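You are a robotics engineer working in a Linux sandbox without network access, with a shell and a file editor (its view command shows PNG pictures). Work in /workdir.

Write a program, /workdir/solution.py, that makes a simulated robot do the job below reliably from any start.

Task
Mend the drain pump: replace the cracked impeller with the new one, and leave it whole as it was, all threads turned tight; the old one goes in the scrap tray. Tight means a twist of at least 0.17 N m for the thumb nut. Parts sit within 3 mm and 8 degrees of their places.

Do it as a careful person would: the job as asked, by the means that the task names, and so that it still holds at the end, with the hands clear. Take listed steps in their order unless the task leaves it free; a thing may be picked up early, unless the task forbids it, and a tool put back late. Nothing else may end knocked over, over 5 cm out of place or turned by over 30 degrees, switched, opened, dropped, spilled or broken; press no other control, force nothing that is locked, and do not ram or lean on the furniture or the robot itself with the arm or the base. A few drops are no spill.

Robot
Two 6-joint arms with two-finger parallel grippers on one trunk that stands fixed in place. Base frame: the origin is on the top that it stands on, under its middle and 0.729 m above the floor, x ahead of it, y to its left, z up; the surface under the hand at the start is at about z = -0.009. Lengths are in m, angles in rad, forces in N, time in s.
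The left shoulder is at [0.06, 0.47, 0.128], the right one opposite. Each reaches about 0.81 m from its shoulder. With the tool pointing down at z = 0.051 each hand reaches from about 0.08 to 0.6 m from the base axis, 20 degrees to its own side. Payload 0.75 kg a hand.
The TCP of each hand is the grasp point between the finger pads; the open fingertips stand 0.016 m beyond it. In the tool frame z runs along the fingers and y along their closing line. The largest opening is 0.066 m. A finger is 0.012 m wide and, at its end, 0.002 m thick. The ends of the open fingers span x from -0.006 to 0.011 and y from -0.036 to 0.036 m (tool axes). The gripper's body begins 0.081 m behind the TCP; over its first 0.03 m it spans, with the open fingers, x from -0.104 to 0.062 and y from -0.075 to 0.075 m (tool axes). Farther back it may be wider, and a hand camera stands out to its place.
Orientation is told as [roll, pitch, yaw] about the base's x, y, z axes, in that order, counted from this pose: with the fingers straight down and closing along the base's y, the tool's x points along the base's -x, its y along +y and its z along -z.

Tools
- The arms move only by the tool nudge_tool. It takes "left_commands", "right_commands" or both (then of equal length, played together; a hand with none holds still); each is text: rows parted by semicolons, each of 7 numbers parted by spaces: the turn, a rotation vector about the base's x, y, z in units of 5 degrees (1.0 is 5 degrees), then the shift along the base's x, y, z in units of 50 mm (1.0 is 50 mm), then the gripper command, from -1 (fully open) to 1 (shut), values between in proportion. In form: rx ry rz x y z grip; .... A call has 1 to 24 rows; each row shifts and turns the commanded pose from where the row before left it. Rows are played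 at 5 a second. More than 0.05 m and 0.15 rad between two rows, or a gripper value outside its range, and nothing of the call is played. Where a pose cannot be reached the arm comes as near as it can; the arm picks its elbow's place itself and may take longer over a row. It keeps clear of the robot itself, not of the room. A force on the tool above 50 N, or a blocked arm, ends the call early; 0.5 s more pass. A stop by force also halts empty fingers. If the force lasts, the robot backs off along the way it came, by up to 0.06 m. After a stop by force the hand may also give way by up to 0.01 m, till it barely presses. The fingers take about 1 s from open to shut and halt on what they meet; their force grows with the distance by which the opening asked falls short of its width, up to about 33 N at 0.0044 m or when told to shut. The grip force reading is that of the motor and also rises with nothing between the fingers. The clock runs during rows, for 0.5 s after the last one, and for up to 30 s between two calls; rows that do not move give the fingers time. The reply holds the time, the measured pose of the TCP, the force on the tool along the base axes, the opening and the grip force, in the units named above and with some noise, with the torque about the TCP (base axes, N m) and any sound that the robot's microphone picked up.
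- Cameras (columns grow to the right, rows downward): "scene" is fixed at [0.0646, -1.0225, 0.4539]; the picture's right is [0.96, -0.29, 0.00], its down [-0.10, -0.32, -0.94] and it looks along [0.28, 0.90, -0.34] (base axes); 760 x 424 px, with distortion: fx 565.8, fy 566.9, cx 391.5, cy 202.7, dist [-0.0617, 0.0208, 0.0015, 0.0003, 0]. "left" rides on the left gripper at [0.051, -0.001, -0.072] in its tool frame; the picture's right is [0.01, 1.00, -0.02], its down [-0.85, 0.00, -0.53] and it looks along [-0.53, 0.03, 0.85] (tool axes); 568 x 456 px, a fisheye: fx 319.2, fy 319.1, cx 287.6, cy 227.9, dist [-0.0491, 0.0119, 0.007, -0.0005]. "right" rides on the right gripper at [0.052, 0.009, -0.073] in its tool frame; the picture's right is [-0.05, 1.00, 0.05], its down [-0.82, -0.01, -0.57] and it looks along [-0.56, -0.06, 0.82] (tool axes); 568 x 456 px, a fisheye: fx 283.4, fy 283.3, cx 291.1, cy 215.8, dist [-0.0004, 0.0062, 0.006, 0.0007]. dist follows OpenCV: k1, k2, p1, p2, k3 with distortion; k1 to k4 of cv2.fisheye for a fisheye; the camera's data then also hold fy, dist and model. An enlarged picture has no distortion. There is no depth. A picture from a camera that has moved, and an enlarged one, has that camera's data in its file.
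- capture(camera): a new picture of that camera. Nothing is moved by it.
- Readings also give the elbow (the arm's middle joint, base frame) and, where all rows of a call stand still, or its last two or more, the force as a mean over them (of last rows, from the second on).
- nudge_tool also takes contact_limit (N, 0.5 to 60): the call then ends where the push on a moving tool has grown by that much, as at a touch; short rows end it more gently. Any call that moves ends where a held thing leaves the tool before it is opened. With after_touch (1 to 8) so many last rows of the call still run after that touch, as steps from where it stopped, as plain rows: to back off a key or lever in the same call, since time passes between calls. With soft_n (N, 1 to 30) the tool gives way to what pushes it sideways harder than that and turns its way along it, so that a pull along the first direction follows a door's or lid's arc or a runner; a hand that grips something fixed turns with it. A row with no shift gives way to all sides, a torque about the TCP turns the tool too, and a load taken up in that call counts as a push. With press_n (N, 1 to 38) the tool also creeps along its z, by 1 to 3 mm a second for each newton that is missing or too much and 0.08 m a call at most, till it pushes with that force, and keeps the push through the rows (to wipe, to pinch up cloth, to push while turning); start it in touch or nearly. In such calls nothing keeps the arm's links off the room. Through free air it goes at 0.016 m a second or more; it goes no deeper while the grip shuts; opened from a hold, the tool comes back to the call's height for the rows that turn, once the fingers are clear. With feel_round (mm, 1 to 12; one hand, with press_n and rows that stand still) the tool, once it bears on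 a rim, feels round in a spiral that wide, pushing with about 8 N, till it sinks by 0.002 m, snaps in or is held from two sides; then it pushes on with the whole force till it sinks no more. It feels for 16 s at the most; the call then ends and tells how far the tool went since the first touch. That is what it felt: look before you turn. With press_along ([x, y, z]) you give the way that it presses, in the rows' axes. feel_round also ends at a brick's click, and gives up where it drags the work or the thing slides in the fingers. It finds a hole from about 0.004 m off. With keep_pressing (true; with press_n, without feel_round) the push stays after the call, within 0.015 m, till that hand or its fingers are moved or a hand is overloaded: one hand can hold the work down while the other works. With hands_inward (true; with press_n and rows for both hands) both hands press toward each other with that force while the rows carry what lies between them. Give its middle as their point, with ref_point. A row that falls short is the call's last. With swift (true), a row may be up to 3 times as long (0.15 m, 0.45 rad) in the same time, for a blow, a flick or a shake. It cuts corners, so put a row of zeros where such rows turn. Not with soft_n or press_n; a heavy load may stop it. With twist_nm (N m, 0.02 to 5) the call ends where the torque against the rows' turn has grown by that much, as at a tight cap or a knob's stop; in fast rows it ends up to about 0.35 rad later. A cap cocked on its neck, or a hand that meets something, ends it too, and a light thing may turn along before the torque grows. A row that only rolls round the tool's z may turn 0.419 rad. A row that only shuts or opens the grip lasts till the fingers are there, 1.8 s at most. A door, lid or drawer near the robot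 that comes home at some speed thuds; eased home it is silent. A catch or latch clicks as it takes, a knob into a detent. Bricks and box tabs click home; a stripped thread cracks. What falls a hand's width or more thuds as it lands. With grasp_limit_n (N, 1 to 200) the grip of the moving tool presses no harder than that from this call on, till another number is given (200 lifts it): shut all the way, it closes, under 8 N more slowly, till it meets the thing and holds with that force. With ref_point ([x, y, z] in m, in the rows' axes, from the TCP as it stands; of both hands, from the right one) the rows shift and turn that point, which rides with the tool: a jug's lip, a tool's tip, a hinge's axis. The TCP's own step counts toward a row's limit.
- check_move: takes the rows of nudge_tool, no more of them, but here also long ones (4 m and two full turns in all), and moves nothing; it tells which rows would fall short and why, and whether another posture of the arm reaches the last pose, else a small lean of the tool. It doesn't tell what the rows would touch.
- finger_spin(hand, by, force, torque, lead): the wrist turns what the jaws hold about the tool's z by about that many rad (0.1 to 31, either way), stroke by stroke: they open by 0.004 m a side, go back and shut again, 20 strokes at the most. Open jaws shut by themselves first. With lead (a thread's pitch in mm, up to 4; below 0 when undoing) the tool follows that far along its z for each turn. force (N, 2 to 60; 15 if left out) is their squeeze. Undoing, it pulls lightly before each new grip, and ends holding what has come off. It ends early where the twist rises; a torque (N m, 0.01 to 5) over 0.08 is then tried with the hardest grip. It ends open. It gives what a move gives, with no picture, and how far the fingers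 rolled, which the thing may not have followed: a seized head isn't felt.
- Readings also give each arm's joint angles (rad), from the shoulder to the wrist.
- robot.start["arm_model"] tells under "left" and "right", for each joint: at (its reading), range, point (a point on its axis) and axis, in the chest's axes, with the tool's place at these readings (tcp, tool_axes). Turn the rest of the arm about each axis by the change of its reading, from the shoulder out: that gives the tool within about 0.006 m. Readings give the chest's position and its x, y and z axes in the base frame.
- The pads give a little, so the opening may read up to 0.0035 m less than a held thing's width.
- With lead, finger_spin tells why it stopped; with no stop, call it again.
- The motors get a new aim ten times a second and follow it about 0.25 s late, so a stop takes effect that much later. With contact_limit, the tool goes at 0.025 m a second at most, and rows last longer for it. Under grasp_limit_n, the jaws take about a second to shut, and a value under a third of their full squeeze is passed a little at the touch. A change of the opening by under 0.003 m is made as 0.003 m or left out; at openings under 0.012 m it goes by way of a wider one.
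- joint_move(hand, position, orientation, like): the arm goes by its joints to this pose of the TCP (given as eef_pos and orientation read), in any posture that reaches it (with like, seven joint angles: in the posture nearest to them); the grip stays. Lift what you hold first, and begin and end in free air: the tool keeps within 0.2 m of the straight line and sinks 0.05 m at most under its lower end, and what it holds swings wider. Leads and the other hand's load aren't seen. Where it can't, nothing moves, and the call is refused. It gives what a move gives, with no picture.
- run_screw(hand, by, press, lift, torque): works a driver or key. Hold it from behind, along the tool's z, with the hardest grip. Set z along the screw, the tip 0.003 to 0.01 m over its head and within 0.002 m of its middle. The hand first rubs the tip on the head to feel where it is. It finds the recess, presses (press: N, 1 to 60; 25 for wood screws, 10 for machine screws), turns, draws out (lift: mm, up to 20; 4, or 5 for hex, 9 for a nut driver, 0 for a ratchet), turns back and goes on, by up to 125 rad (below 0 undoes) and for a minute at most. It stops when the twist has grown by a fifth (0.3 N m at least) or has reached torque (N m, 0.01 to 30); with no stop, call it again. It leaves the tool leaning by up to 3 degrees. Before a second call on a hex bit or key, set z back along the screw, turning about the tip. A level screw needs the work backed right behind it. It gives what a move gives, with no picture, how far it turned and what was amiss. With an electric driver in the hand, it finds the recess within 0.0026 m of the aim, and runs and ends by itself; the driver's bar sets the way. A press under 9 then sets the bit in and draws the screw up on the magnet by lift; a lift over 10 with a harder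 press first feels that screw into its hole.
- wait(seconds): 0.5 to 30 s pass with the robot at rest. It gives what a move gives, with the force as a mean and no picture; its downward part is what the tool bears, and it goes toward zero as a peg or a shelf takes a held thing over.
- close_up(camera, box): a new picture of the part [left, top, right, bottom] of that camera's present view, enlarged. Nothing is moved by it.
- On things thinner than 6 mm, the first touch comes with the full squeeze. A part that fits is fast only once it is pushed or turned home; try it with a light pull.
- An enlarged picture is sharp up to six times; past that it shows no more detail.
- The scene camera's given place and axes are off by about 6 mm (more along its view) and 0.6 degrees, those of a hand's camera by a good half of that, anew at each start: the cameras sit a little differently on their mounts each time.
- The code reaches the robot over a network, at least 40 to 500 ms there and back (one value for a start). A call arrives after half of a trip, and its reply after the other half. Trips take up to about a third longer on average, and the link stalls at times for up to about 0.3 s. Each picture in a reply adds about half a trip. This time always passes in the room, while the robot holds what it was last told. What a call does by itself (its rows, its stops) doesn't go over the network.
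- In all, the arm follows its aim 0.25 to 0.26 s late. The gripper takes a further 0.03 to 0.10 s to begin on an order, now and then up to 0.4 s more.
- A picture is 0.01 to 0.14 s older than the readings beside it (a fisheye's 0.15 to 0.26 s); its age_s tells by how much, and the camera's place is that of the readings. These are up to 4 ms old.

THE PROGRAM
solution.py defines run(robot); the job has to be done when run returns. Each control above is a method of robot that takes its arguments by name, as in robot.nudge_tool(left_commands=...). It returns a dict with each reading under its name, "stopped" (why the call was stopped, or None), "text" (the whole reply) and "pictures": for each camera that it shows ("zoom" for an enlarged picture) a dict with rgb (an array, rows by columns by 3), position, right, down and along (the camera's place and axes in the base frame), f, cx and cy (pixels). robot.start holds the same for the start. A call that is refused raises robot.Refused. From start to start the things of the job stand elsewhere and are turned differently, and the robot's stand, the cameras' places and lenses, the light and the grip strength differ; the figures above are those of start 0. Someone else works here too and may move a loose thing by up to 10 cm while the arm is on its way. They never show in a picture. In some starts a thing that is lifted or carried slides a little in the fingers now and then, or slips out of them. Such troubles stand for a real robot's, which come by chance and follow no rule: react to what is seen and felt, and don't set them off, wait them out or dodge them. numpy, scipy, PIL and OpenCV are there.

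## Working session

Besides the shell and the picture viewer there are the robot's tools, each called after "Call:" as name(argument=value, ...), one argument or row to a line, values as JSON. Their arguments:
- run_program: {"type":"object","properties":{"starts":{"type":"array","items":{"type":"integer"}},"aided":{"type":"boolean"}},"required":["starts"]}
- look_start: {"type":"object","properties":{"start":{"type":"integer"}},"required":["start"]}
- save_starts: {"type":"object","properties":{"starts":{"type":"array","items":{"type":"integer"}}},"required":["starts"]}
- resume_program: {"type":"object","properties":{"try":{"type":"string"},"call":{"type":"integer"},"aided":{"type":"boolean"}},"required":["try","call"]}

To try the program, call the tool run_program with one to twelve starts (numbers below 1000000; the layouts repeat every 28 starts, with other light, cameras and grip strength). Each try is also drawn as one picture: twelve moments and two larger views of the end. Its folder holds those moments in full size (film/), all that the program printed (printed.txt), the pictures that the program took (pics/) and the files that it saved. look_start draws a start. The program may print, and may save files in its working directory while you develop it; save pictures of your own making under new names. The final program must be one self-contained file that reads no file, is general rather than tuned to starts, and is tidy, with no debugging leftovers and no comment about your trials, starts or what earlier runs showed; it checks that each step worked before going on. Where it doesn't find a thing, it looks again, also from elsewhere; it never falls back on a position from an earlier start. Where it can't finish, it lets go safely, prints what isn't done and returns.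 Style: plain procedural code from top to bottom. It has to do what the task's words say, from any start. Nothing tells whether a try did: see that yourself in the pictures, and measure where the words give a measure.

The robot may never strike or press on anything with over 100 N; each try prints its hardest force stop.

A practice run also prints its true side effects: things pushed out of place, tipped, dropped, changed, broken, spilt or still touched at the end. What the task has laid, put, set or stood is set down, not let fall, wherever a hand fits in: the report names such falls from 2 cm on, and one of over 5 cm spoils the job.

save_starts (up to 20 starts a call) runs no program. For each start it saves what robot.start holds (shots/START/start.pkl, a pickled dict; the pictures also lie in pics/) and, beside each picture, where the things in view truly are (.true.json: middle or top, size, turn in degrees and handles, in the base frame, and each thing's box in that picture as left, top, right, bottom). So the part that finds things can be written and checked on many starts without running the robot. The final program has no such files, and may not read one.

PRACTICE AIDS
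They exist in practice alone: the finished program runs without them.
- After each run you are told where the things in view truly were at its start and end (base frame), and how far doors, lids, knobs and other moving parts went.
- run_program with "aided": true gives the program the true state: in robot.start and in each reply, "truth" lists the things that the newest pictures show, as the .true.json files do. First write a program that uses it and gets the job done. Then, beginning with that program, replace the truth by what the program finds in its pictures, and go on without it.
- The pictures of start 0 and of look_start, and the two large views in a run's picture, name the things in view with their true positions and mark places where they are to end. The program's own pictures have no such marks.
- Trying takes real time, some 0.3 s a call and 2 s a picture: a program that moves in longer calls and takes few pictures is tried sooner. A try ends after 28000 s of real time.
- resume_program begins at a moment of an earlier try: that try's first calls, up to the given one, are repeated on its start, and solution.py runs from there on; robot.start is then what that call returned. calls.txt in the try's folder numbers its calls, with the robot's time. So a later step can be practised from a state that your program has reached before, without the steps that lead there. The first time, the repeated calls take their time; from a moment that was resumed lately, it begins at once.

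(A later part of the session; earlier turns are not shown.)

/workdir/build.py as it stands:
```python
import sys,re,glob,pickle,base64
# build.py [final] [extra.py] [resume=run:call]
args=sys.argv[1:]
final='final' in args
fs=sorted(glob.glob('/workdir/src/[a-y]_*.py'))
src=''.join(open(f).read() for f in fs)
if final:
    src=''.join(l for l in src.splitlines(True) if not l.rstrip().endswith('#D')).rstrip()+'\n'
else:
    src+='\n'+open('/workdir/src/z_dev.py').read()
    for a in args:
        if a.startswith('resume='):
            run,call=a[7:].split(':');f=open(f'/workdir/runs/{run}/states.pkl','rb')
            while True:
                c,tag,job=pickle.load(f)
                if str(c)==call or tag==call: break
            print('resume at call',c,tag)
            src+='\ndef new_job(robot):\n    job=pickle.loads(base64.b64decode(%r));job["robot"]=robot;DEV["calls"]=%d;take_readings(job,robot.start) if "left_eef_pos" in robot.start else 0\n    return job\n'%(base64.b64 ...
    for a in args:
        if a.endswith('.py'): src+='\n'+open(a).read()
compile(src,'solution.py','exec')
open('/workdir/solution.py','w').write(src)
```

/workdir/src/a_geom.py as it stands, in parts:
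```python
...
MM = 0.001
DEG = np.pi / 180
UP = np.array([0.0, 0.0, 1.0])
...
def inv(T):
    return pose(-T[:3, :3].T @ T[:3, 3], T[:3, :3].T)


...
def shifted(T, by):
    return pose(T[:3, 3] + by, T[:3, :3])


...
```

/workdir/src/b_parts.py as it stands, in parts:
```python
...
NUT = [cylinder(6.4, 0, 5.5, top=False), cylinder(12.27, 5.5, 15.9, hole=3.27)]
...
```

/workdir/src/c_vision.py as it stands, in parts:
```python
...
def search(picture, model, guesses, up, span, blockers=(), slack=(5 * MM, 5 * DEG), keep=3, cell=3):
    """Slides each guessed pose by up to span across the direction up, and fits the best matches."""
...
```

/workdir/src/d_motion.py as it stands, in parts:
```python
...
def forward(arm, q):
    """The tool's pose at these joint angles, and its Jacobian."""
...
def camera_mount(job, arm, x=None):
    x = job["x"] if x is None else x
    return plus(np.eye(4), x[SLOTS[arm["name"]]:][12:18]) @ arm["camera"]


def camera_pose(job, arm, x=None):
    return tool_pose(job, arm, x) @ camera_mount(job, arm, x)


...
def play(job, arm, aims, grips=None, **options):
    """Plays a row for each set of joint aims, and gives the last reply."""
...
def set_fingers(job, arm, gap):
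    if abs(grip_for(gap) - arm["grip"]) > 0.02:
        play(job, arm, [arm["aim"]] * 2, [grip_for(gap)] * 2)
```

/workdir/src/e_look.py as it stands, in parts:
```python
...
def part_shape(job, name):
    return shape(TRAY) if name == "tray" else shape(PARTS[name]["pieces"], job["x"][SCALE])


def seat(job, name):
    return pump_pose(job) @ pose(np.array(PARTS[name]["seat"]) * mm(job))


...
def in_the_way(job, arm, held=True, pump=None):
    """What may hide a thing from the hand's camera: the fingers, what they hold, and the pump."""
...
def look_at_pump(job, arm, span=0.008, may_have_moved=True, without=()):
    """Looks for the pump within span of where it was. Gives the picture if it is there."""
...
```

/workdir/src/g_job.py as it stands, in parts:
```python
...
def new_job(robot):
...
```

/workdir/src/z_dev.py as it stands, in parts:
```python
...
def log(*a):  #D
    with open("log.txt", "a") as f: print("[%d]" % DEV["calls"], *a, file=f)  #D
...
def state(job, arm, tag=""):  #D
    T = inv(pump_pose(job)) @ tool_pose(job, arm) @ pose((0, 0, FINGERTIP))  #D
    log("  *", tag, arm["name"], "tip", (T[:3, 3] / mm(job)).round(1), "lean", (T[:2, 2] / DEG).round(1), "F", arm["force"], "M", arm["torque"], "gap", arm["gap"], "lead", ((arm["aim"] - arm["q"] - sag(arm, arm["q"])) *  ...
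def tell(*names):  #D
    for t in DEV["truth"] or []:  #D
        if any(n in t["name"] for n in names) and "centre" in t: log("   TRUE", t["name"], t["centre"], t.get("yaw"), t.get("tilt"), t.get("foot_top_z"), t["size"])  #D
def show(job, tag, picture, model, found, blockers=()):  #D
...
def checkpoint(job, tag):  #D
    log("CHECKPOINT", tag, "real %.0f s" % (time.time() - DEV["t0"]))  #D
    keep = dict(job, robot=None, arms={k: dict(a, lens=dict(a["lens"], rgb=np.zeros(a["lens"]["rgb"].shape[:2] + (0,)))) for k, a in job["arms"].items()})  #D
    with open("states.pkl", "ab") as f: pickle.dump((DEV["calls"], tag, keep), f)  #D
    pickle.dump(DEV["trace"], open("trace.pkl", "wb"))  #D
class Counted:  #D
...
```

```bash
cd /workdir && cat src/e_look.py src/g_job.py src/z_dev.py x1.py
```

```text
# ---------------------------------------------------------------- looking with the hands' cameras

def mm(job):
    """The length, in metres, of a model's millimetre."""
    return job["x"][SCALE] * MM


def pump_pose(job, x=None):
    place = (job["x"] if x is None else x)[PUMP]
    return level(place[:3], place[3])


def pump_shape(job, without=()):
    pieces = list(MOTOR)
    for name in job["fitted"]:
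        if name not in without:
            pieces += placed(PARTS[name]["pieces"], pose(PARTS[name]["seat"]))
    return shape(pieces, job["x"][SCALE])


def part_shape(job, name):
    return shape(TRAY) if name == "tray" else shape(PARTS[name]["pieces"], job["x"][SCALE])


def seat(job, name):
    return pump_pose(job) @ pose(np.array(PARTS[name]["seat"]) * mm(job))


def zoom(job, arm, points, margin):
    """An enlarged picture of these points (camera frame) and the margin round them."""
    points = points[points[:, 2] > 0.02]
    if not len(points):
        points = np.array([[0, 0, 0.1]])
    flat, extra = points[:, :2] / points[:, 2:], margin / points[:, 2:]
    low, high = np.clip((flat - extra).min(axis=0), -1.2, 1.0), np.clip((flat + extra).max(axis=0), -1.0, 1.2)
    corners = pixels(arm["lens"], np.array([[a[0], b[1], 1] for a in (low, high) for b in (low, high)]))
    first = np.array([corners[:2, 0].max(), corners[::2, 1].max()])
    last = np.array([corners[2:, 0].min(), corners[1::2, 1].min()])
    frame = np.array(arm["lens"]["rgb"].shape[1::-1]) - 1
    first = np.clip(np.minimum(first, (first + last) / 2 - 20), 0, frame - 40)
    last = np.clip(last, first + 40, frame)
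    reply = job["robot"].close_up(camera=arm["name"], box=[int(v) for v in np.r_[first, last]])
    return prepared(reply["pictures"]["zoom"])


def in_the_way(job, arm, held=True, pump=None):
    """What may hide a thing from the hand's camera: the fingers, what they hold, and the pump."""
    back = inv(camera_mount(job, arm))
    blockers = [(finger_shape(arm["gap"]), back)]
    if held and arm["holds"]:
        blockers.append((part_shape(job, arm["holds"]), back @ arm["hold"]))
    if pump:
        blockers.append((pump, inv(camera_pose(job, arm)) @ pump_pose(job)))
    return blockers


def calibrate_camera(job, arm):
    """Finds the camera's true place on the hand from the outline of the fingers."""
    for gap, yaw in ((WIDEST, 0.0), (0.05, -0.6), (WIDEST, -1.2)):
        glide(job, arm, [hand((0.22, 0.24 * arm["side"], 0.28), yaw * arm["side"])])
        set_fingers(job, arm, gap)
        back, fingers = inv(arm["camera"]), finger_shape(arm["gap"])
        picture = zoom(job, arm, apply(back, fingers["edges"][:, :3][fingers["edges"][:, 2] > 0]), 0.008)
        guesses = [shifted(back, UP * depth * MM) for depth in range(-9, 10, 3)]
        fits = search(picture, fingers, guesses, UP, 0.01, slack=(4 * MM, 0.12 * DEG), keep=4)
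        if fits and fits[0]["score"] > 0.75:
            show(job, "fingers", picture, fingers, fits[0])  #D
            log("camera", minus(inv(fits[0]["pose"]), arm["camera"]) * 1000)  #D
            arm["camera"] = inv(fits[0]["pose"])
            return
    raise RuntimeError(f"the {arm['name']} camera does not show its fingers clearly")


def learn(job, arm, found, may_have_moved):
    """Corrects the calibration and the pump's place by a fit of the pump (a Kalman step)."""
    start, spread = job["x"], job["spread"].copy()
    offsets = SLOTS[arm["name"]] + np.arange(6)
    spread[offsets, offsets] += 0.0003 ** 2

    def surprise(x):
        expected = inv(camera_pose(job, arm, x)) @ pump_pose(job, x)
        return minus(found["pose"], pose(expected[:3, 3] * start[SCALE] / x[SCALE], expected[:3, :3]))

    for loose in ([True] if may_have_moved else [False, True]):
        spread[PUMP, PUMP] += loose * np.diag([0.02, 0.02, 0.0001, 0.2]) ** 2
        x = start
        for _ in range(3):
            miss = surprise(x)
            H = np.transpose([(miss - surprise(x + step)) / 1e-6 for step in 1e-6 * np.eye(len(x))])
            noise = np.linalg.inv(found["info"] + np.eye(6)) + 0.0007 ** 2 * H[:, offsets] @ H[:, offsets].T
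            weight = np.linalg.inv(H @ spread @ H.T + noise)
            miss = miss + H @ (x - start)
            x = start + spread @ H.T @ weight @ miss
        log("   learn", arm["name"], loose, "chi %.1f" % (miss @ weight @ miss), "pump", x[PUMP].round(4), "scale %.4f" % x[SCALE], (x[offsets] * 1000).round(0))  #D
        if miss @ weight @ miss < 60:
            spread -= spread @ H.T @ weight @ H @ spread
            job["x"], job["spread"] = x, (spread + spread.T) / 2
            return True
    return False


def look_at_pump(job, arm, span=0.008, may_have_moved=True, without=()):
    """Looks for the pump within span of where it was. Gives the picture if it is there."""
    model, blockers = pump_shape(job, without), in_the_way(job, arm)
    view, was = inv(camera_pose(job, arm)), pump_pose(job)
    picture = zoom(job, arm, apply(view @ was, model["edges"][:, :3]), span)
    tiles = np.arange(-(span // 0.05), span // 0.05 + 1) * 0.06
    turns = np.arange(-1, 2) * 2.5 if span < 0.015 else np.arange(-7, 8) * 6
    guesses = [view @ shifted(was, (x, y, 0)) @ level((0, 0, 0), turn * DEG) for x in tiles for y in tiles for turn in turns]
    fits = search(picture, model, guesses, view[:3, 2], min(span, 0.04), blockers, (0.02, 5 * DEG), 2 if span < 0.015 else 6)
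    if fits and span >= 0.015:
        fits = [fit(picture, model, fits[0]["pose"], blockers, (0.02, 5 * DEG))]
    if fits: show(job, "pump", picture, model, fits[0], blockers)  #D
    if fits and fits[0]["score"] > 0.55 and fits[0]["count"] > 100 and learn(job, arm, fits[0], may_have_moved):
        return picture
    return None


def calibrate_arm(job, arm, first):
    """Looks at the pump from several sides, which shows how the joints' readings are off and how large the parts are."""
    side, seen = arm["side"], 0
    for x, y, z, yaw in ((0.0, 0.11, 0.27, 0.2), (-0.05, 0.05, 0.21, -0.5), (0.03, 0.08, 0.21, 1.6),
                         (0.0, 0.04, 0.185, 0.5), (-0.02, 0.08, 0.25, 0.9), (0.02, 0.1, 0.23, 0.0)):
        if seen < 4:
            glide(job, arm, [hand(pump_pose(job)[:3, 3] + (x, y * side, z), -yaw * side)])
            seen += bool(look_at_pump(job, arm, 0.012 if seen > 1 else 0.035, False) or look_at_pump(job, arm, 0.11))
    if seen < 4:
        raise RuntimeError(f"the {arm['name']} camera does not show the pump clearly")


# ---------------------------------------------------------------- the job

def new_job(robot):
    start = robot.start
    spread = np.diag(ARM_SPREAD * 2 + [0.03, 0.1, 0.1, 0.008, 0.5]) ** 2
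    job = {"robot": robot, "arms": {}, "x": np.r_[np.zeros(36), 0.96, 0.25, 0.0, 0.005, 0.0], "spread": spread,
           "fitted": ["old impeller", "housing", "cover", "left nut", "right nut"], "lying": {}}
    chest = pose(start["chest position"], squared(np.transpose(start["chest axes"])))
    for name, side in (("left", 1), ("right", -1)):
        model = start["arm_model"][name]
        job["arms"][name] = {"name": name, "side": side, "model": model, "chest": chest, "lens": start["pictures"][name],
                             "shoulder": apply(chest, model["point"][1]), "trim": np.zeros(6), "lead": np.zeros(6),
                             "grip": -1.0, "holds": None, "hold": None}
    take_readings(job, start)
    for arm in job["arms"].values():
        lens = arm["lens"]
        arm["camera"] = inv(arm["read"]) @ pose(lens["position"], squared(np.c_[lens["right"], lens["down"], lens["along"]]))
        arm["aim"] = arm["q"] + sag(arm, arm["q"])
    return job


def rest(job, arm):
    glide(job, arm, [hand((0.22, 0.3 * arm["side"], 0.29), -0.6 * arm["side"])])

import os, pickle, time, base64  #D
np.set_printoptions(precision=4, suppress=True, linewidth=200)  #D
DEV = {"n": 0, "calls": 0, "trace": [], "t0": time.time(), "truth": None}  #D
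def log(*a):  #D
    with open("log.txt", "a") as f: print("[%d]" % DEV["calls"], *a, file=f)  #D
def trace(job, arm, reply):  #D
    DEV["trace"].append((DEV["calls"], arm["name"], arm["aim"].copy(), arm["q"].copy(), arm["force"], arm["torque"], arm["gap"], arm["holds"]))  #D
    extra = [l for l in reply["text"].split("\n") if not l.startswith(("left_", "right_", "chest", "clock", "left joints", "right joints"))]  #D
    if extra: log("TEXT", extra)  #D
def state(job, arm, tag=""):  #D
    T = inv(pump_pose(job)) @ tool_pose(job, arm) @ pose((0, 0, FINGERTIP))  #D
    log("  *", tag, arm["name"], "tip", (T[:3, 3] / mm(job)).round(1), "lean", (T[:2, 2] / DEG).round(1), "F", arm["force"], "M", arm["torque"], "gap", arm["gap"], "lead", ((arm["aim"] - arm["q"] - sag(arm, arm["q"])) * 1000).round(0))  #D
def tell(*names):  #D
    for t in DEV["truth"] or []:  #D
        if any(n in t["name"] for n in names) and "centre" in t: log("   TRUE", t["name"], t["centre"], t.get("yaw"), t.get("tilt"), t.get("foot_top_z"), t["size"])  #D
def show(job, tag, picture, model, found, blockers=()):  #D
    DEV["n"] += 1  #D
    im = picture["rgb"][:, :, ::-1].copy()  #D
    rows = visible(picture, model, found["pose"], blockers)  #D
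    if len(rows):  #D
        _, uv, n = projected(picture, rows, found["pose"]); o, st = edges_across(picture, uv, n, 3)  #D
        for (u, v), g in zip(uv, (st * (abs(o) < 1.3)).max(1) > .25): cv2.circle(im, (int(u * 16), int(v * 16)), 12, (0, 255, 0) if g else (0, 0, 255), -1, cv2.LINE_AA, 4)  #D
    name = "d%04d_%03d_%s" % (DEV["calls"], DEV["n"], tag.replace(" ", "_"))  #D
    cv2.putText(im, "%.2f %d" % (found["score"], found["count"]), (5, 40), 0, .7, (0, 255, 255), 2)  #D
    cv2.imwrite(name + ".jpg", im, [cv2.IMWRITE_JPEG_QUALITY, 85])  #D
    meta = {k: picture[k] for k in ("f", "cx", "cy", "position")}  #D
    with open("views.pkl", "ab") as f: pickle.dump(dict(name=name, tag=tag, meta=meta, found=found, scale=job["x"][SCALE], fitted=list(job["fitted"]), blockers=[({k: m[k] for k in ("faces", "first")}, T) for m, T in blockers]), f)  #D
    log("  saw", name, "score %.2f" % found["score"], found["count"])  #D
def checkpoint(job, tag):  #D
    log("CHECKPOINT", tag, "real %.0f s" % (time.time() - DEV["t0"]))  #D
    keep = dict(job, robot=None, arms={k: dict(a, lens=dict(a["lens"], rgb=np.zeros(a["lens"]["rgb"].shape[:2] + (0,)))) for k, a in job["arms"].items()})  #D
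    with open("states.pkl", "ab") as f: pickle.dump((DEV["calls"], tag, keep), f)  #D
    pickle.dump(DEV["trace"], open("trace.pkl", "wb"))  #D
class Counted:  #D
    def __init__(s, robot): s.r = robot; s.start = robot.start; s.Refused = robot.Refused  #D
    def __getattr__(s, k):  #D
        def f(**a):  #D
            DEV["calls"] += 1  #D
            r = getattr(s.r, k)(**a)  #D
            DEV["truth"] = r.get("truth")  #D
            return r  #D
        return f  #D
def run(robot):
    robot=Counted(robot);job=new_job(robot);L,R=job['arms']['left'],job['arms']['right']
    for a in(L,R): calibrate_camera(job,a)
    glide(job,R,[hand((0.22,-0.12,0.3),0.3,(0.15,0.35,0))])
    assert look_at_pump(job,R,0.11)
    calibrate_arm(job,R,True);rest(job,R)
    calibrate_arm(job,L,False);rest(job,L)
    tell('cover','motor')
    checkpoint(job,'calibrated')
    arm=R;S=seat(job,'right nut');yaw=heading(arm,S[:3,3])
    G=hand(S[:3,3]+UP*(FINGERTIP+4*MM),yaw)
    set_fingers(job,arm,0.04)
    glide(job,arm,[shifted(G,UP*.06),shifted(G,UP*.035)]);state(job,arm)
    look_at_pump(job,arm);S=seat(job,'right nut');G=hand(S[:3,3]+UP*(FINGERTIP+4*MM),yaw)
    glide(job,arm,[G],.008);settle(job,arm,G);state(job,arm)
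    look_at_pump(job,arm);state(job,arm)
    play(job,arm,[arm['aim']])
    checkpoint(job,'at nut')
    set_fingers(job,arm,0);state(job,arm,'shut')
    for i in range(3):
        r=take_readings(job,robot.finger_spin(hand='right',by=-12,force=25,lead=-1.5));log(r['stopped'],r['clock']);trace(job,arm,r);state(job,arm,'spun')
        log(arm['q'])
        look_at_pump(job,arm,0.02,without=['right nut']);tell('nut','motor')
    checkpoint(job,'end')
```

```bash
cd /workdir && cat dev.py devmodels.py mont.py; ls runs; ls runs/008_start27 runs/008_start27/film
```

```text
import json,pickle,glob,sys,time,os
exec(open('/workdir/src/a_geom.py').read());exec(open('/workdir/src/c_vision.py').read())
from scipy.spatial.transform import Rotation as Rot
np.set_printoptions(precision=4,suppress=True,linewidth=200)
def load(f):
    p=json.load(open(f[:-3]+'json'));p={k:(np.array(v) if isinstance(v,list) else v) for k,v in p.items()}
    p['rgb']=cv2.imread(f)[:,:,::-1].copy();return prepared(p)
def campose(p):
    u,_,vt=np.linalg.svd(np.c_[p['right'],p['down'],p['along']]);return pose(p['position'],u@vt)
def truth(s):
    th={}
    for c in ['scene','left','right']:
        for t in json.load(open(f'/workdir/shots/{s}/pics/000_{c}.true.json'))['things']: th[t['name']]=t
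    return th
def true_pump(s):
    t=truth(s);sc=(t['pump motor']['size'][0]+t['pump motor']['size'][1]+t['pump motor']['size'][2]+t['inlet cover']['size'][0]+t['pump housing']['size'][1])/.620
    c=t['inlet cover']['centre'];return level([c[0],c[1],c[2]-.122*sc],(t['inlet cover']['yaw']+90)*DEG),sc
def draw(p,model,T,blockers=(),im=None,k=1):
    if im is None: im=cv2.resize(p['rgb'][:,:,::-1],None,fx=k,fy=k,interpolation=cv2.INTER_CUBIC)
    rows=visible(p,model,T,blockers)
    if len(rows)==0: return im
    pts,uv,n=projected(p,rows,T);o,st=edges_across(p,uv,n,3);ok=(st*(abs(o)<1.3)).max(1)>.25
    for (u,v),g in zip(uv,ok): cv2.circle(im,(int(((u+.5)*k-.5)*16),int(((v+.5)*k-.5)*16)),12,(0,255,0) if g else (0,0,255),-1,cv2.LINE_AA,4)
    return im
def tile(ims,cols,out='/workdir/v/a.jpg'):
    h=max(i.shape[0] for i in ims);w=max(i.shape[1] for i in ims)
    W=np.zeros((h*((len(ims)+cols-1)//cols),w*cols,3),np.uint8)
    for k,i in enumerate(ims): W[k//cols*h:k//cols*h+i.shape[0],k%cols*w:k%cols*w+i.shape[1]]=i
    cv2.imwrite(out,W,[cv2.IMWRITE_JPEG_QUALITY,92])
def bundle(build,P,free,views,widths=(5,4,3,2,1.5,1,1,.8),psig=1.5):
    """views: dicts with pic,T,name,scale,blockers"""
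    from scipy.spatial import cKDTree
    for w in widths:
        H=np.eye(len(free))/psig**2;b=np.zeros(len(free));keep=[]
        M0=build(P);M1=[build(dict(P,**{k:P[k]+.002})) for k in free]
        cache={}
        for v in views:
            key=(v['name'],v['scale'])
            if key not in cache: cache[key]=(shape(M0[v['name']],v['scale']),[shape([dict(q,bodies=[]) for q in m[v['name']]],v['scale']) for m in M1])
            m0,m1=cache[key];p=v['pic'];T=v['T'];eye=inv(T)[:3,3]
            rows=visible(p,m0,T,v.get('blockers',()),most=5000)
            if len(rows)<20: continue
            pts,uv,n=projected(p,rows,T)
            moves=[np.eye(3)[k]+0*pts for k in range(3)]+[np.cross(np.eye(3)[k],pts-T[:3,3]) for k in range(3)]
            J=np.stack([((pixels(p,pts+1e-5*m)-uv)*n).sum(1)/1e-5 for m in moves],1)
            K=[]
            for m in m1:
                r=outlines(m,eye);d,i=cKDTree(r[:,:3]).query(rows[:,:3])
                K.append(np.where(d<2e-5,((pixels(p,apply(T,r[i,:3]))-uv)*n).sum(1)/.002,0))
            K=np.array(K).T
            o,st=edges_across(p,uv,n,int(2*w)+2);l=st*np.exp(-.5*(o/w)**2);i=l.argmax(1);a=np.arange(len(i))
            wt=l[a,i]/np.maximum(st[a,i],1)/(2*w)**2;r=o[a,i]
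            A=(J.T*wt)@J+np.diag([1e4]*3+[100]*3);B=(J.T*wt)@K;ga=(J.T*wt)@r
            H+=(K.T*wt)@K-B.T@np.linalg.solve(A,B);b+=(K.T*wt)@r-B.T@np.linalg.solve(A,ga);keep.append((v,A,B,ga))
        d=np.linalg.solve(H,b)
        for k,x in zip(free,d):P[k]+=x
        for v,A,B,ga in keep: v['T']=plus(v['T'],np.linalg.solve(A,ga-B@d))
    sd=np.sqrt(np.diag(np.linalg.inv(H)))
    print(' '.join('%s=%.2f(%.2f)'%(k,P[k],s) for k,s in zip(free,sd)))
P=dict(cw=24,cl=64,ct=8,sr=12,sb=13,sz=25,st=32,stop=11.7,sh=10.3,
 nc=6.5,nz=5,nr=12.3,nt=16,nh=3.3,
 hr=35,hz=24,hc=20,hh=12,ht=38,pr=9,ph=3.6,fw=12,f0=34,f1=64,fz=8,oz=12,orr=9,ob=10,o0=33,o1=63,o2=70,ot=8.5,oh=7,
 bx0=-50,bx1=60,by=75,bz=3,kx0=-28,kx1=28,ky=31,kz=33,mr=22,gz0=60,gz=68,gr=44,ex=9,ey=62,er=6,ur=3,uz=126)
def models(P):
    p=type('p',(),P)
    COVER=[block(-p.cw,p.cw,-p.cl,p.cl,0,p.ct),cylinder(p.sr,p.ct,p.sz,top=False),cylinder(p.sb,p.sz,p.st,hole=p.sh,top_radius=p.stop)]
    NUT=[cylinder(p.nc,0,p.nz,top=False),cylinder(p.nr,p.nz,p.nt,hole=p.nh)]
    HOUSING=[cylinder(p.hr,0,p.hz),cylinder(p.hc,p.hz,p.ht,hole=p.hh)]+placed([cylinder(p.orr,p.o0,p.o1,top=False,foot=False),cylinder(p.ob,p.o1,p.o2,hole=p.oh,top_radius=p.ot)],pose((0,0,p.oz),rot((0,-np.pi/2,0))))
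    for s in(-1,1): HOUSING+=[block(-p.fw,p.fw,s*p.f0,s*p.f1,0,p.fz),cylinder(p.pr,p.fz,p.ht,s*52,hole=p.ph)]
    MOTOR=[block(p.bx0,p.bx1,-p.by,p.by,0,p.bz,3,foot=False),block(p.kx0,p.kx1,-p.ky,p.ky,p.bz,p.kz,4),cylinder(p.mr,p.kz,p.gz0,top=False,foot=False),
      prism(round_outline([(0,0,p.gr)]+[(a*p.ex,b*p.ey,p.er) for a in(-1,1) for b in(-1,1)]),p.gz0,p.gz),piece(corners=block(28,57,-30,30,3,36)['bodies'][0])]
    PUMP=MOTOR+placed(HOUSING,pose((0,0,p.gz)))+placed(COVER,pose((0,0,p.gz+p.ht)))
    for s in(-1,1): PUMP+=placed(NUT,pose((0,s*52,p.gz+p.ht+p.ct)))
    return dict(cover=COVER,nut=NUT,housing=HOUSING,motor=MOTOR,pump=PUMP)
P.update(ct=7.8,sr=12.9,sb=14.3,sz=24,st=32,stop=12.9,sh=10.7,nz=5.5,hr=36.7,hz=22,hc=21.7,fw=11,orr=9.6,ob=10.9,ot=9.5,oh=7.4,bz=6,kx0=-30,kx1=30,gz0=60.5,ex=8.6,ey=58,er=8.9,gr=44)
def finger_shape(gap):
    pieces=[]
    for side in(-1,1):
        at=lambda pts:np.array(pts)*(1,side,1)+(0,side*(gap/2/MM-0.1),0)
        pieces.append(piece([path(at([(-14.17,3.64,-20),(-1.18,0,15.74),(8.85,0,15.74),(8.85,1.6,15.74),(15.67,18.12,-20)]),0.6)],
            at([(-1.18,0,15.74),(8.85,0,15.74),(8.85,1.6,15.74),(-1.18,1.6,15.74),(-29,7.7,-60),(23.3,7.7,-60),(23.3,37,-60),(-29,37,-60)])))
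        pieces.append(piece([],at([(x,y,z) for x in(-30,20) for y in(12,42) for z in(-24,-60)])))
    return shape(pieces)
tool=lambda r,h:pose(r[h+'_eef_pos'],Rot.from_euler('xyz',r[h+'_orientation']).as_matrix()@FINGERS_DOWN)
import sys
from PIL import Image, ImageDraw
# usage: mont.py out cols scale files...
out,cols,sc=sys.argv[1],int(sys.argv[2]),float(sys.argv[3])
fs=sys.argv[4:]
ims=[Image.open(f).convert('RGB') for f in fs]
ims=[i.resize((int(i.width*sc),int(i.height*sc)),Image.LANCZOS) for i in ims]
w=max(i.width for i in ims);h=max(i.height for i in ims)
W=Image.new('RGB',(w*cols,h*((len(ims)+cols-1)//cols)))
for k,i in enumerate(ims):
    W.paste(i,(k%cols*w,k//cols*h))
    ImageDraw.Draw(W).text((k%cols*w+3,k//cols*h+3),fs[k].replace('runs/','').replace('pics/','')[-34:],fill=(255,255,0))
W.save(out,quality=90)
003_start10
003_start5
004_start10
004_start5
005_start0
006_start18
006_start27
006_start3
006_start8
007_start1
007_start10
007_start17
007_start19
007_start27
007_start3
007_start5
007_start6
008_start27
008_start8
runs/008_start27:
calls.txt
d0002_001_fingers.jpg
d0004_002_fingers.jpg
d0006_003_pump.jpg
d0008_004_pump.jpg
d0010_005_pump.jpg
d0012_006_pump.jpg
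d0014_007_pump.jpg
d0017_008_pump.jpg
d0019_009_pump.jpg
d0021_010_pump.jpg
d0023_011_pump.jpg
d0027_012_pump.jpg
d0031_013_pump.jpg
d0035_014_pump.jpg
d0037_015_pump.jpg
d0039_016_pump.jpg
film
film.png
log.txt
pics
printed.txt
solution.py
states.pkl
trace.pkl
views.pkl

runs/008_start27/film:
00_0s.png
01_6s.png
02_12s.png
03_12s.png
04_18s.png
05_24s.png
06_33s.png
07_39s.png
08_46s.png
09_46s.png
10_149s.png
11_155s.png
```

```bash
cd /workdir && cat runs/008_start27/log.txt | tail -50; cat runs/008_start27/calls.txt | tail -12 | cut -c1-250; python3 mont.py v/a.jpg 3 0.8 runs/008_start27/d0027_012_pump.jpg runs/008_start27/d0031_013_pump.jpg runs/008_start27/d0035_014_pump.jpg
```

```text
[17]    learn left False chi 4.8 pump [ 0.2644 -0.0089  0.0104  0.0312] scale 0.9973 [ 18.   0.   5. -46. -26. -38.]
[19]   saw d0019_009_pump score 0.86 1069
[19]    learn left False chi 3.7 pump [ 0.2645 -0.0092  0.0106  0.0308] scale 0.9965 [ 17.  -0.   7. -44. -30. -39.]
[21]   saw d0021_010_pump score 0.84 1118
[21]    learn left False chi 1.8 pump [ 0.2653 -0.0096  0.0103  0.0294] scale 0.9967 [ 15.   0.   6. -44. -31. -41.]
[23]   saw d0023_011_pump score 0.84 895
[23]    learn left False chi 1.9 pump [ 0.2652 -0.0095  0.0105  0.0295] scale 0.9966 [ 16.  -0.   7. -44. -31. -41.]
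[24]    TRUE inlet cover [0.261, -0.012, 0.133] -88.0 0 [0.117, 0.149] [0.128, 0.048, 0.032]
[24]    TRUE pump motor [0.266, -0.012, 0.074] -88.0 0 [0.011, 0.137] [0.15, 0.11, 0.126]
[24] CHECKPOINT calibrated real 40 s
[26]   *  right tip [  0.1 -53.  154.7] lean [-0.   0.3] F [0.3 0.8 2.5] M [-0.08  0.   -0.07] gap 0.04 lead [ 6. 11.  7. -2.  0. -3.]
[27]   saw d0027_012_pump score 0.79 769
[27]    learn right True chi 0.1 pump [ 0.265  -0.0096  0.0105  0.0298] scale 0.9967 [-25.  -1.  -0.  64. -10. -26.]
[28]     settle [-0.6  0.9 -0.4  3.8 -1.7  5.7]
[29]     settle [-0.5 -0.1 -0.3 -0.5 -0.4 -1. ]
[30]     settle [ 0.1  0.2 -0.3  2.2 -4.2  0.7]
[30]   *  right tip [ -0.1 -52.2 118. ] lean [-0.2 -0.1] F [-0.2 -0.5  0.9] M [ 0.01 -0.05 -0.07] gap 0.04 lead [ 3.  6.  8.  4. -2. -4.]
[31]   saw d0031_013_pump score 0.79 676
[31]    learn right True chi 1.4 pump [ 0.265  -0.0093  0.0105  0.0274] scale 0.9969 [-25.  -1.  -0.  64. -10. -26.]
[31]   *  right tip [ -0.1 -52.5 118.1] lean [-0.3 -0.1] F [-0.2 -0.5  0.9] M [ 0.01 -0.05 -0.07] gap 0.04 lead [ 3.  6.  8.  4. -2. -4.]
[32] CHECKPOINT at nut real 49 s
[33]   * shut right tip [ -0.2 -53.2 117.9] lean [-0.4 -0.2] F [ 0.1 -0.4  2.7] M [-0.19 -0.09  0.  ] gap 0.0224 lead [ 5.  6.  7.  2. -4. -2.]
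[34] the grip shut on nothing 148.7
[34] TEXT ['fingers rolled: -7.034', 'strokes: 5', 'stopped: the grip shut on nothing']
[34]   * spun right tip [ 23.7 -59.1 113.1] lean [ 0.2 -1. ] F [ 2.5 -1.4  0. ] M [-0.07 -0.04  0.04] gap 0.0 lead [  48.  -25.   40.   20.  -12. 1500.]
[34] [ 1.0815  0.3939  1.3237 -0.0767  1.4487 -1.4793]
[35]   saw d0035_014_pump score 0.68 265
[35]    learn right True chi 34.2 pump [ 0.2695  0.0006  0.0105 -0.0485] scale 0.9966 [-25.  -1.  -1.  63. -11. -25.]
[35]    TRUE thumb nut [0.267, 0.049, 0.133] -93.0 0 [0.125, 0.14] [0.025, 0.025, 0.016]
[35]    TRUE thumb nut [0.262, -0.055, 0.134] -34.0 0 [0.126, 0.142] [0.025, 0.025, 0.016]
[35]    TRUE pump motor [0.27, -0.003, 0.074] -93.0 0 [0.011, 0.137] [0.15, 0.11, 0.126]
[36] the jaws are shut, and hold nothing 151.6
[36] TEXT ['fingers rolled: 0.0', 'strokes: 0', 'stopped: the jaws are shut, and hold nothing']
[36]   * spun right tip [ 24.4 -66.9 113.2] lean [ 0.4 -0.9] F [ 2.2 -1.6  0.6] M [-0.11 -0.03  0.02] gap 0.0 lead [  48.  -25.   40.   20.  -11. 1499.]
[36] [ 1.0817  0.3938  1.324  -0.0767  1.4486 -1.4791]
[37]   saw d0037_015_pump score 0.68 267
[37]    learn right True chi 65.2 pump [ 0.2699  0.0008  0.0105 -0.0503] scale 0.9960 [-25.   1.  -1.  63. -14. -26.]
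[37]    TRUE thumb nut [0.267, 0.049, 0.133] -93.0 0 [0.125, 0.14] [0.025, 0.025, 0.016]
[37]    TRUE thumb nut [0.262, -0.055, 0.134] -34.0 0 [0.126, 0.142] [0.025, 0.025, 0.016]
[37]    TRUE pump motor [0.27, -0.003, 0.074] -93.0 0 [0.011, 0.137] [0.15, 0.11, 0.126]
[38] the jaws are shut, and hold nothing 154.4
[38] TEXT ['fingers rolled: 0.0', 'strokes: 0', 'stopped: the jaws are shut, and hold nothing']
[38]   * spun right tip [ 24.4 -66.9 113.2] lean [ 0.4 -0.9] F [ 1.3 -1.3  0.1] M [-0.12 -0.05  0.01] gap 0.0 lead [  48.  -25.   40.   20.  -11. 1499.]
[38] [ 1.0817  0.3938  1.324  -0.0767  1.4486 -1.4791]
[39]   saw d0039_016_pump score 0.69 267
[39]    learn right True chi 64.5 pump [ 0.2699  0.0008  0.0104 -0.0499] scale 0.9960 [-25.   0.  -1.  63. -14. -26.]
[39]    TRUE thumb nut [0.267, 0.049, 0.133] -93.0 0 [0.125, 0.14] [0.025, 0.025, 0.016]
[39]    TRUE thumb nut [0.262, -0.055, 0.134] -34.0 0 [0.126, 0.142] [0.025, 0.025, 0.016]
[39]    TRUE pump motor [0.27, -0.003, 0.074] -93.0 0 [0.011, 0.137] [0.15, 0.11, 0.126]
[39] CHECKPOINT end real 240 s
28 45.8 s nudge_tool
29 46.9 s nudge_tool
30 48.0 s nudge_tool
31 48.1 s close_up
32 49.2 s nudge_tool
33 50.5 s nudge_tool
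34 148.7 s finger_spin
35 148.9 s close_up
36 151.6 s finger_spin
37 151.7 s close_up
38 154.4 s finger_spin
39 154.6 s close_up
```

View /workdir/v/a.jpg

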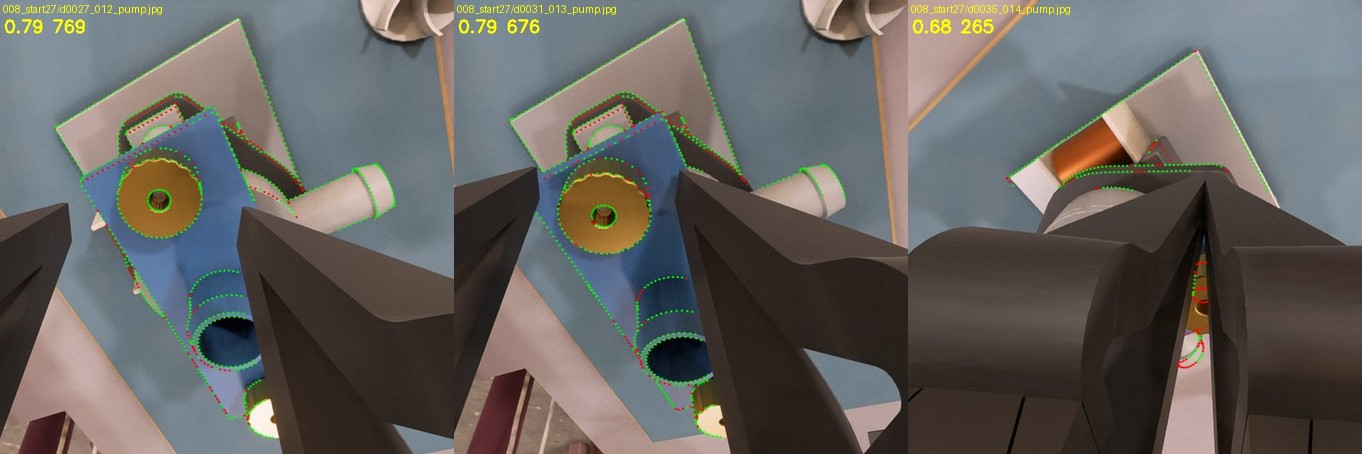

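View /workdir/runs/008_start27/film.png

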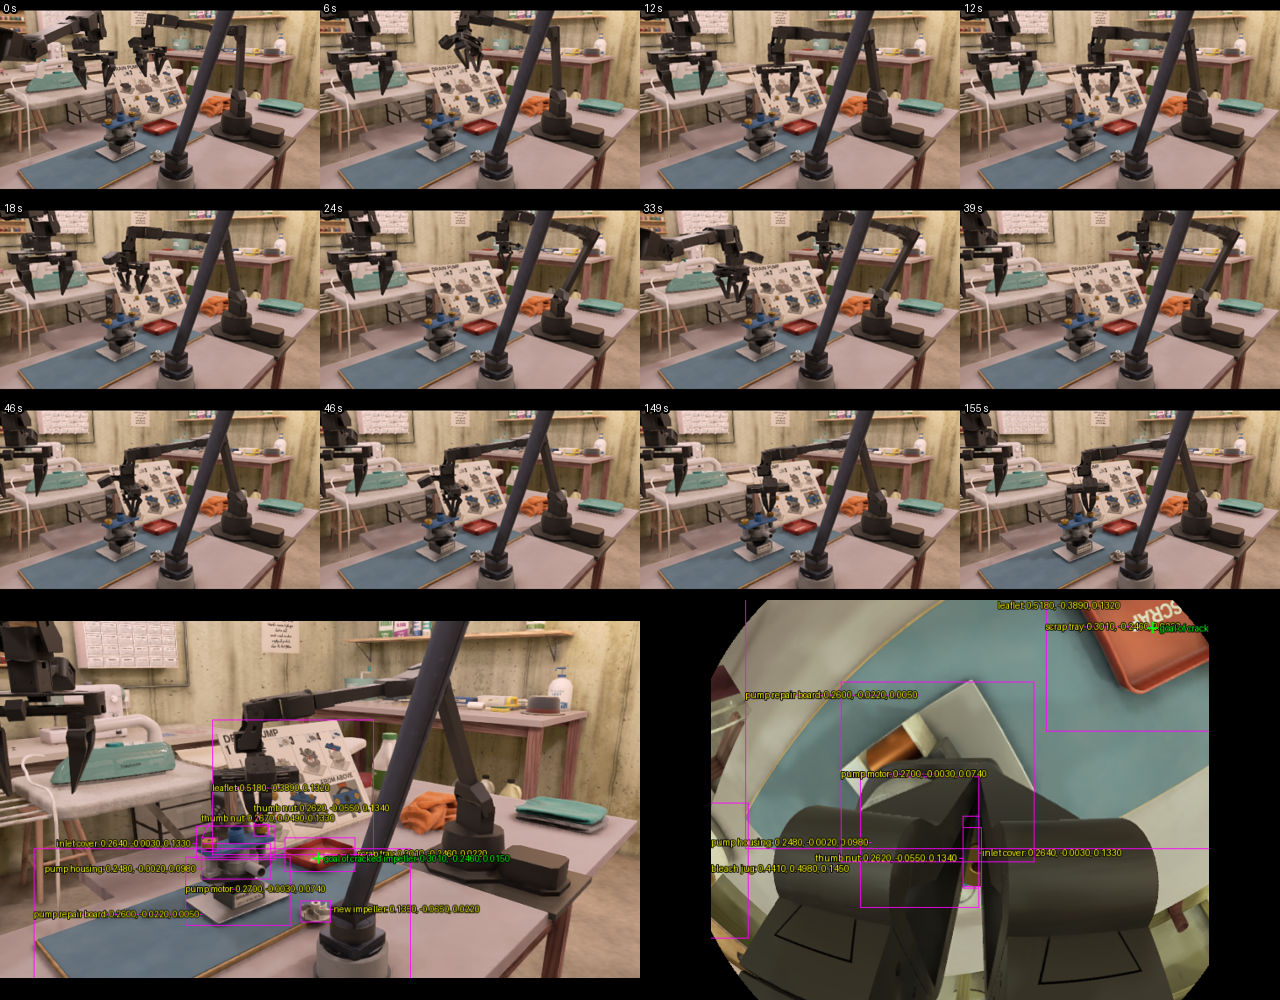

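```bash
cd /workdir && cat > x2.py <<'EOF'
def roll(job,arm,by,pace=0.4,**o):
    sign=np.sign(forward(arm,arm['q'])[1][5,5]);n=int(abs(by)/pace)+1
    aims=[arm['aim']+np.eye(6)[5]*sign*by*(k+1)/n for k in range(n)]
    r=play(job,arm,aims+aims[-1:],**o);arm['lead'][5]=np.sign(sign*by);return r
def see_nut(job,arm,name,pic,h):
    m=part_shape(job,name);view=inv(camera_pose(job,arm));bl=in_the_way(job,arm)
    f=search(pic,m,[view@shifted(seat(job,name),UP*(h+d)*MM) for d in(-2,0,2)],view[:3,2],.003,bl,(3*MM,.3*DEG))[0]
    show(job,'nut',pic,m,f,bl)
    p=(inv(seat(job,name))@camera_pose(job,arm)@f['pose'])[:3,3]/MM
    log('   NUT',p.round(2),'in tool',((camera_mount(job,arm)@f['pose'])[:3,3]/MM).round(2));return p[2]
def run(robot):
    robot=Counted(robot);job=new_job(robot);L,R=job['arms']['left'],job['arms']['right'];arm=R;name='right nut'
    h=see_nut(job,arm,name,look_at_pump(job,arm,without=[name]),0);tell('nut','motor')
    roll(job,arm,-2.8);state(job,arm,'back')
    h=see_nut(job,arm,name,look_at_pump(job,arm,without=[name]),0)
    set_fingers(job,arm,0);state(job,arm,'shut')
    h=see_nut(job,arm,name,look_at_pump(job,arm,without=[name]),0)
    for d in(.02,.02,.02,.02,.03,.03,.05,.05,.1,.1,.2,.4):
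        roll(job,arm,d);state(job,arm,'roll %.2f'%d)
    for i in range(4):
        h=see_nut(job,arm,name,look_at_pump(job,arm,.02,without=[name]),h);tell('nut','motor')
        r=roll(job,arm,1.13);state(job,arm,'roll %.1f'%r['clock'])
    h=see_nut(job,arm,name,look_at_pump(job,arm,.02,without=[name]),h);tell('nut','motor')
    set_fingers(job,arm,0.034);state(job,arm,'open')
    h=see_nut(job,arm,name,look_at_pump(job,arm,.02,without=[name]),h);tell('nut','motor')
    r=roll(job,arm,-5.6);state(job,arm,'back %.1f'%r['clock'])
    checkpoint(job,'end')
EOF
python3 build.py x2.py resume=008_start27:32
```

```text
resume at call 32 at nut
```

Call:
resume_program(
  try="008_start27",
  call=32,
  aided=true,
)

```text
start 27: the program ran to its end; ended at 83 s after 29 calls; force stops 0; side effects: the hand isn't clear of dp cover; dp nut1 was turned back after it was tightened; picture: runs/009_start27/film.png
truly, at the start (base frame, m): new impeller middle [0.136, -0.065, 0.022], turned -6.0 degrees; pump housing middle [0.245, -0.012, 0.098], turned -88.0 degrees; inlet cover middle [0.261, -0.012, 0.133], turned -88.0 degrees; thumb nut middle [0.26, 0.04, 0.133], turned -88.0 degrees; thumb nut middle [0.263, -0.064, 0.133], turned -88.0 degrees; scrap top [0.301, -0.246, 0.015], turned 90.0 degrees; pump motor middle [0.266, -0.012, 0.074], turned -88.0 degrees; scrap tray middle [0.301, -0.246, 0.022], turned 90.0 degrees; pump repair board middle [0.26, -0.022, 0.005], turned -90.0 degrees; leaflet middle [0.518, -0.389, 0.132], turned -89.0 degrees
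truly, at the end (base frame, m): new impeller middle [0.135, -0.065, 0.022], turned -6.0 degrees; pump housing middle [0.244, -0.012, 0.098], turned -88.0 degrees; inlet cover middle [0.261, -0.012, 0.133], turned -88.0 degrees; thumb nut middle [0.26, 0.04, 0.133], turned -88.0 degrees; thumb nut middle [0.263, -0.064, 0.133], turned -129.0 degrees; scrap top [0.301, -0.247, 0.015], turned 90.0 degrees; pump motor middle [0.266, -0.012, 0.074], turned -88.0 degrees; pump repair board middle [0.26, -0.022, 0.005], turned -90.0 degrees; scrap tray middle [0.301, -0.247, 0.022], turned 90.0 degrees; bleach jug middle [0.441, 0.498, 0.145], turned 149.0 degrees; leaflet middle [0.518, -0.389, 0.132], turned -89.0 degrees
```

```bash
cd /workdir && grep -v "saw\|pump motor" runs/009_start27/log.txt | cut -c1-200
```

```text
[33]    learn right True chi 1.2 pump [ 0.2648 -0.0094  0.0106  0.0271] scale 0.9969 [-25.  -1.  -0.  64. -10. -26.]
[33]    NUT [ 0.26  0.04 -0.19] in tool [-0.69 -0.06 20.48]
[33]    TRUE thumb nut [0.26, 0.04, 0.133] -88.0 0 [0.125, 0.14] [0.025, 0.025, 0.016]
[33]    TRUE thumb nut [0.263, -0.064, 0.133] -88.0 0 [0.125, 0.141] [0.025, 0.025, 0.016]
[34]   * back right tip [ -1.8 -52.5 117.2] lean [-0.9 -0.2] F [-0.2 -0.9  0.5] M [-0.03  0.06  0.08] gap 0.04 lead [ 4.  4.  8. -4. -5. 18.]
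[35]    learn right True chi 1.6 pump [ 0.2652 -0.0098  0.0106  0.0318] scale 0.9966 [-25.  -1.  -0.  64. -10. -25.]
[35]    NUT [-0.08  0.   -0.09] in tool [ 0.3   2.25 19.25]
[36]   * shut right tip [ -0.9 -52.7 117. ] lean [-0.8 -0.2] F [-0.7 -1.9 -0.4] M [ 0.07 -0.27  0.11] gap 0.0237 lead [ 7.  4.  7. -3. -4. 15.]
[37]    learn right True chi 1.2 pump [ 0.265  -0.01    0.0106  0.0259] scale 0.9966 [-25.  -1.  -0.  63. -10. -25.]
[37]    NUT [-0.13 -0.42 -0.76] in tool [ 0.11  0.27 19.84]
[38]   * roll 0.02 right tip [ -0.3 -52.5 117. ] lean [-0.7 -0.3] F [1.  0.  1.6] M [ 0.   -0.16 -0.11] gap 0.0237 lead [ 6.  4.  7. -2. -4.  1.]
[39]   * roll 0.02 right tip [ -0.3 -52.5 117. ] lean [-0.7 -0.2] F [1.  0.1 2.6] M [-0.07  0.19 -0.11] gap 0.0237 lead [ 7.  5.  6. -3. -3. -5.]
[40]   * roll 0.02 right tip [ -0.4 -52.5 117. ] lean [-0.7 -0.3] F [ 0.5 -1.6  1.6] M [-0.06  0.2  -0.09] gap 0.0237 lead [ 6.  4.  7. -3. -4.  1.]
[41]   * roll 0.02 right tip [ -0.3 -52.5 117. ] lean [-0.7 -0.2] F [ 1.6 -0.2  1.7] M [-0.01  0.18 -0.1 ] gap 0.0237 lead [ 6.  5.  6. -2. -3. -4.]
[42]   * roll 0.03 right tip [ -0.4 -52.5 117. ] lean [-0.7 -0.3] F [0.6 0.3 2.2] M [-0.06  0.15 -0.1 ] gap 0.0237 lead [ 6.  4.  7. -3. -4. -0.]
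[43]   * roll 0.03 right tip [ -0.2 -52.5 117. ] lean [-0.6 -0.3] F [1.2 1.2 3.6] M [-0.03  0.13 -0.09] gap 0.0237 lead [ 6.  4.  7. -1. -4. -2.]
[44]   * roll 0.05 right tip [ -0.2 -52.5 117. ] lean [-0.7 -0.3] F [ 0.8 -1.3  3.2] M [-0.04  0.12 -0.13] gap 0.0237 lead [ 6.  3.  8. -2. -5. -2.]
[45]   * roll 0.05 right tip [ -0.2 -52.5 117. ] lean [-0.7 -0.3] F [ 1.2 -0.3  5.2] M [-0.06  0.16 -0.1 ] gap 0.0234 lead [ 6.  4.  7. -2. -4.  3.]
[46]   * roll 0.10 right tip [ -0.1 -52.4 117. ] lean [-0.6 -0.3] F [ 0.  -0.1  2.3] M [-0.06  0.17 -0.05] gap 0.0234 lead [ 6.  4.  8. -1. -4. -1.]
[47]   * roll 0.10 right tip [ -0.1 -52.4 117. ] lean [-0.6 -0.2] F [1.6 0.1 1.2] M [-0.18  0.2  -0.05] gap 0.0234 lead [ 6.  5.  6. -2. -2. -0.]
[48]   * roll 0.20 right tip [ -0.  -52.4 116.9] lean [-0.5 -0.3] F [1.3 0.4 2.8] M [-0.15  0.09 -0.05] gap 0.0234 lead [ 6.  4.  7. -0. -3. -2.]
[49]   * roll 0.40 right tip [  0.2 -52.2 117.1] lean [-0.5 -0.2] F [0.1 0.2 2.4] M [-0.25  0.12 -0.1 ] gap 0.0234 lead [ 6.  4.  7. -1. -3. -2.]
[50]    learn right True chi 1.3 pump [ 0.2647 -0.0099  0.0105  0.0261] scale 0.9966 [-25.  -1.  -0.  63. -10. -25.]
[50]    NUT [ 0.41 -0.25 -0.55] in tool [ 0.07  0.15 19.74]
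[50]    TRUE thumb nut [0.26, 0.04, 0.133] -88.0 0 [0.125, 0.14] [0.025, 0.025, 0.016]
[50]    TRUE thumb nut [0.263, -0.064, 0.133] -29.0 0 [0.125, 0.141] [0.025, 0.025, 0.016]
[51]   * roll 69.5 right tip [  0.5 -51.7 117.4] lean [-0.4 -0.1] F [-0.6  0.1  0.8] M [-0.21 -0.06 -0.1 ] gap 0.0234 lead [ 5.  4.  8.  2. -1. -8.]
[52]    learn right True chi 1.0 pump [ 0.2646 -0.0097  0.0105  0.0238] scale 0.9966 [-25.  -1.  -0.  64. -10. -25.]
[52]    NUT [0.45 0.07 0.02] in tool [ 0.19  0.1  19.41]
[52]    TRUE thumb nut [0.26, 0.04, 0.133] -88.0 0 [0.125, 0.14] [0.025, 0.025, 0.016]
[52]    TRUE thumb nut [0.263, -0.064, 0.133] 36.0 0 [0.125, 0.141] [0.025, 0.025, 0.016]
[53]   * roll 71.7 right tip [ -0.  -51.8 117.5] lean [-0.5 -0.1] F [0.8 0.5 4.5] M [-0.02 -0.19 -0.05] gap 0.0234 lead [ 4.  5.  7.  1. -1. -1.]
[54]    learn right True chi 1.1 pump [ 0.2644 -0.0098  0.0105  0.0255] scale 0.9966 [-25.  -1.  -0.  63. -10. -25.]
[54]    NUT [0.05 0.11 0.21] in tool [ 0.25  0.   19.33]
[54]    TRUE thumb nut [0.26, 0.04, 0.133] -88.0 0 [0.125, 0.14] [0.025, 0.025, 0.016]
[54]    TRUE thumb nut [0.263, -0.064, 0.133] 101.0 0 [0.125, 0.141] [0.025, 0.025, 0.016]
[55]   * roll 74.0 right tip [ -0.5 -52.  117.6] lean [-0.5 -0.2] F [-0.4 -1.5  2.8] M [-0.14 -0.03 -0.12] gap 0.0234 lead [ 3.  5.  8.  1. -4. -4.]
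[56]    learn right True chi 0.6 pump [ 0.2644 -0.01    0.0106  0.0252] scale 0.9967 [-25.  -1.  -0.  63. -10. -25.]
[56]    NUT [-0.37  0.05 -0.03] in tool [ 0.16  0.1  19.76]
[56]    TRUE thumb nut [0.26, 0.04, 0.133] -88.0 0 [0.125, 0.14] [0.025, 0.025, 0.016]
[56]    TRUE thumb nut [0.263, -0.064, 0.133] 166.0 0 [0.125, 0.141] [0.025, 0.025, 0.016]
[57]   * roll 76.2 right tip [ -0.2 -52.2 117.5] lean [-0.5 -0.4] F [-0.3 -3.   1.6] M [-0.09 -0.22 -0.09] gap 0.0234 lead [ 3.  3. 10.  3. -7. -5.]
[58]    learn right True chi 1.5 pump [ 0.2647 -0.0098  0.0105  0.0253] scale 0.9967 [-25.  -1.  -0.  64. -10. -25.]
[58]    NUT [-0.18 -0.17  0.47] in tool [ 0.38  0.14 19.16]
[58]    TRUE thumb nut [0.26, 0.04, 0.133] -88.0 0 [0.125, 0.14] [0.025, 0.025, 0.016]
[58]    TRUE thumb nut [0.263, -0.064, 0.133] -129.0 0 [0.125, 0.141] [0.025, 0.025, 0.016]
[59]   * open right tip [ -0.7 -52.2 117.6] lean [-0.6 -0.4] F [ 0.1 -1.1  0.4] M [-0.04  0.   -0.04] gap 0.0346 lead [ 3.  3. 10.  1. -7. -2.]
[60]    learn right True chi 0.5 pump [ 0.2647 -0.0099  0.0106  0.0259] scale 0.9967 [-25.  -1.  -0.  64. -10. -25.]
[60]    NUT [0.05 0.14 1.18] in tool [ 0.82  0.22 18.47]
[60]    TRUE thumb nut [0.26, 0.04, 0.133] -88.0 0 [0.125, 0.14] [0.025, 0.025, 0.016]
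[60]    TRUE thumb nut [0.263, -0.064, 0.133] -129.0 0 [0.125, 0.141] [0.025, 0.025, 0.016]
[61]   * back 82.6 right tip [ -0.8 -51.7 117.3] lean [-0.5 -0.2] F [-0.5 -0.2  0.7] M [ 0.01 -0.03  0.03] gap 0.0346 lead [ 3.  4.  8.  1. -3. 11.]
[61] CHECKPOINT end real 123 s
```

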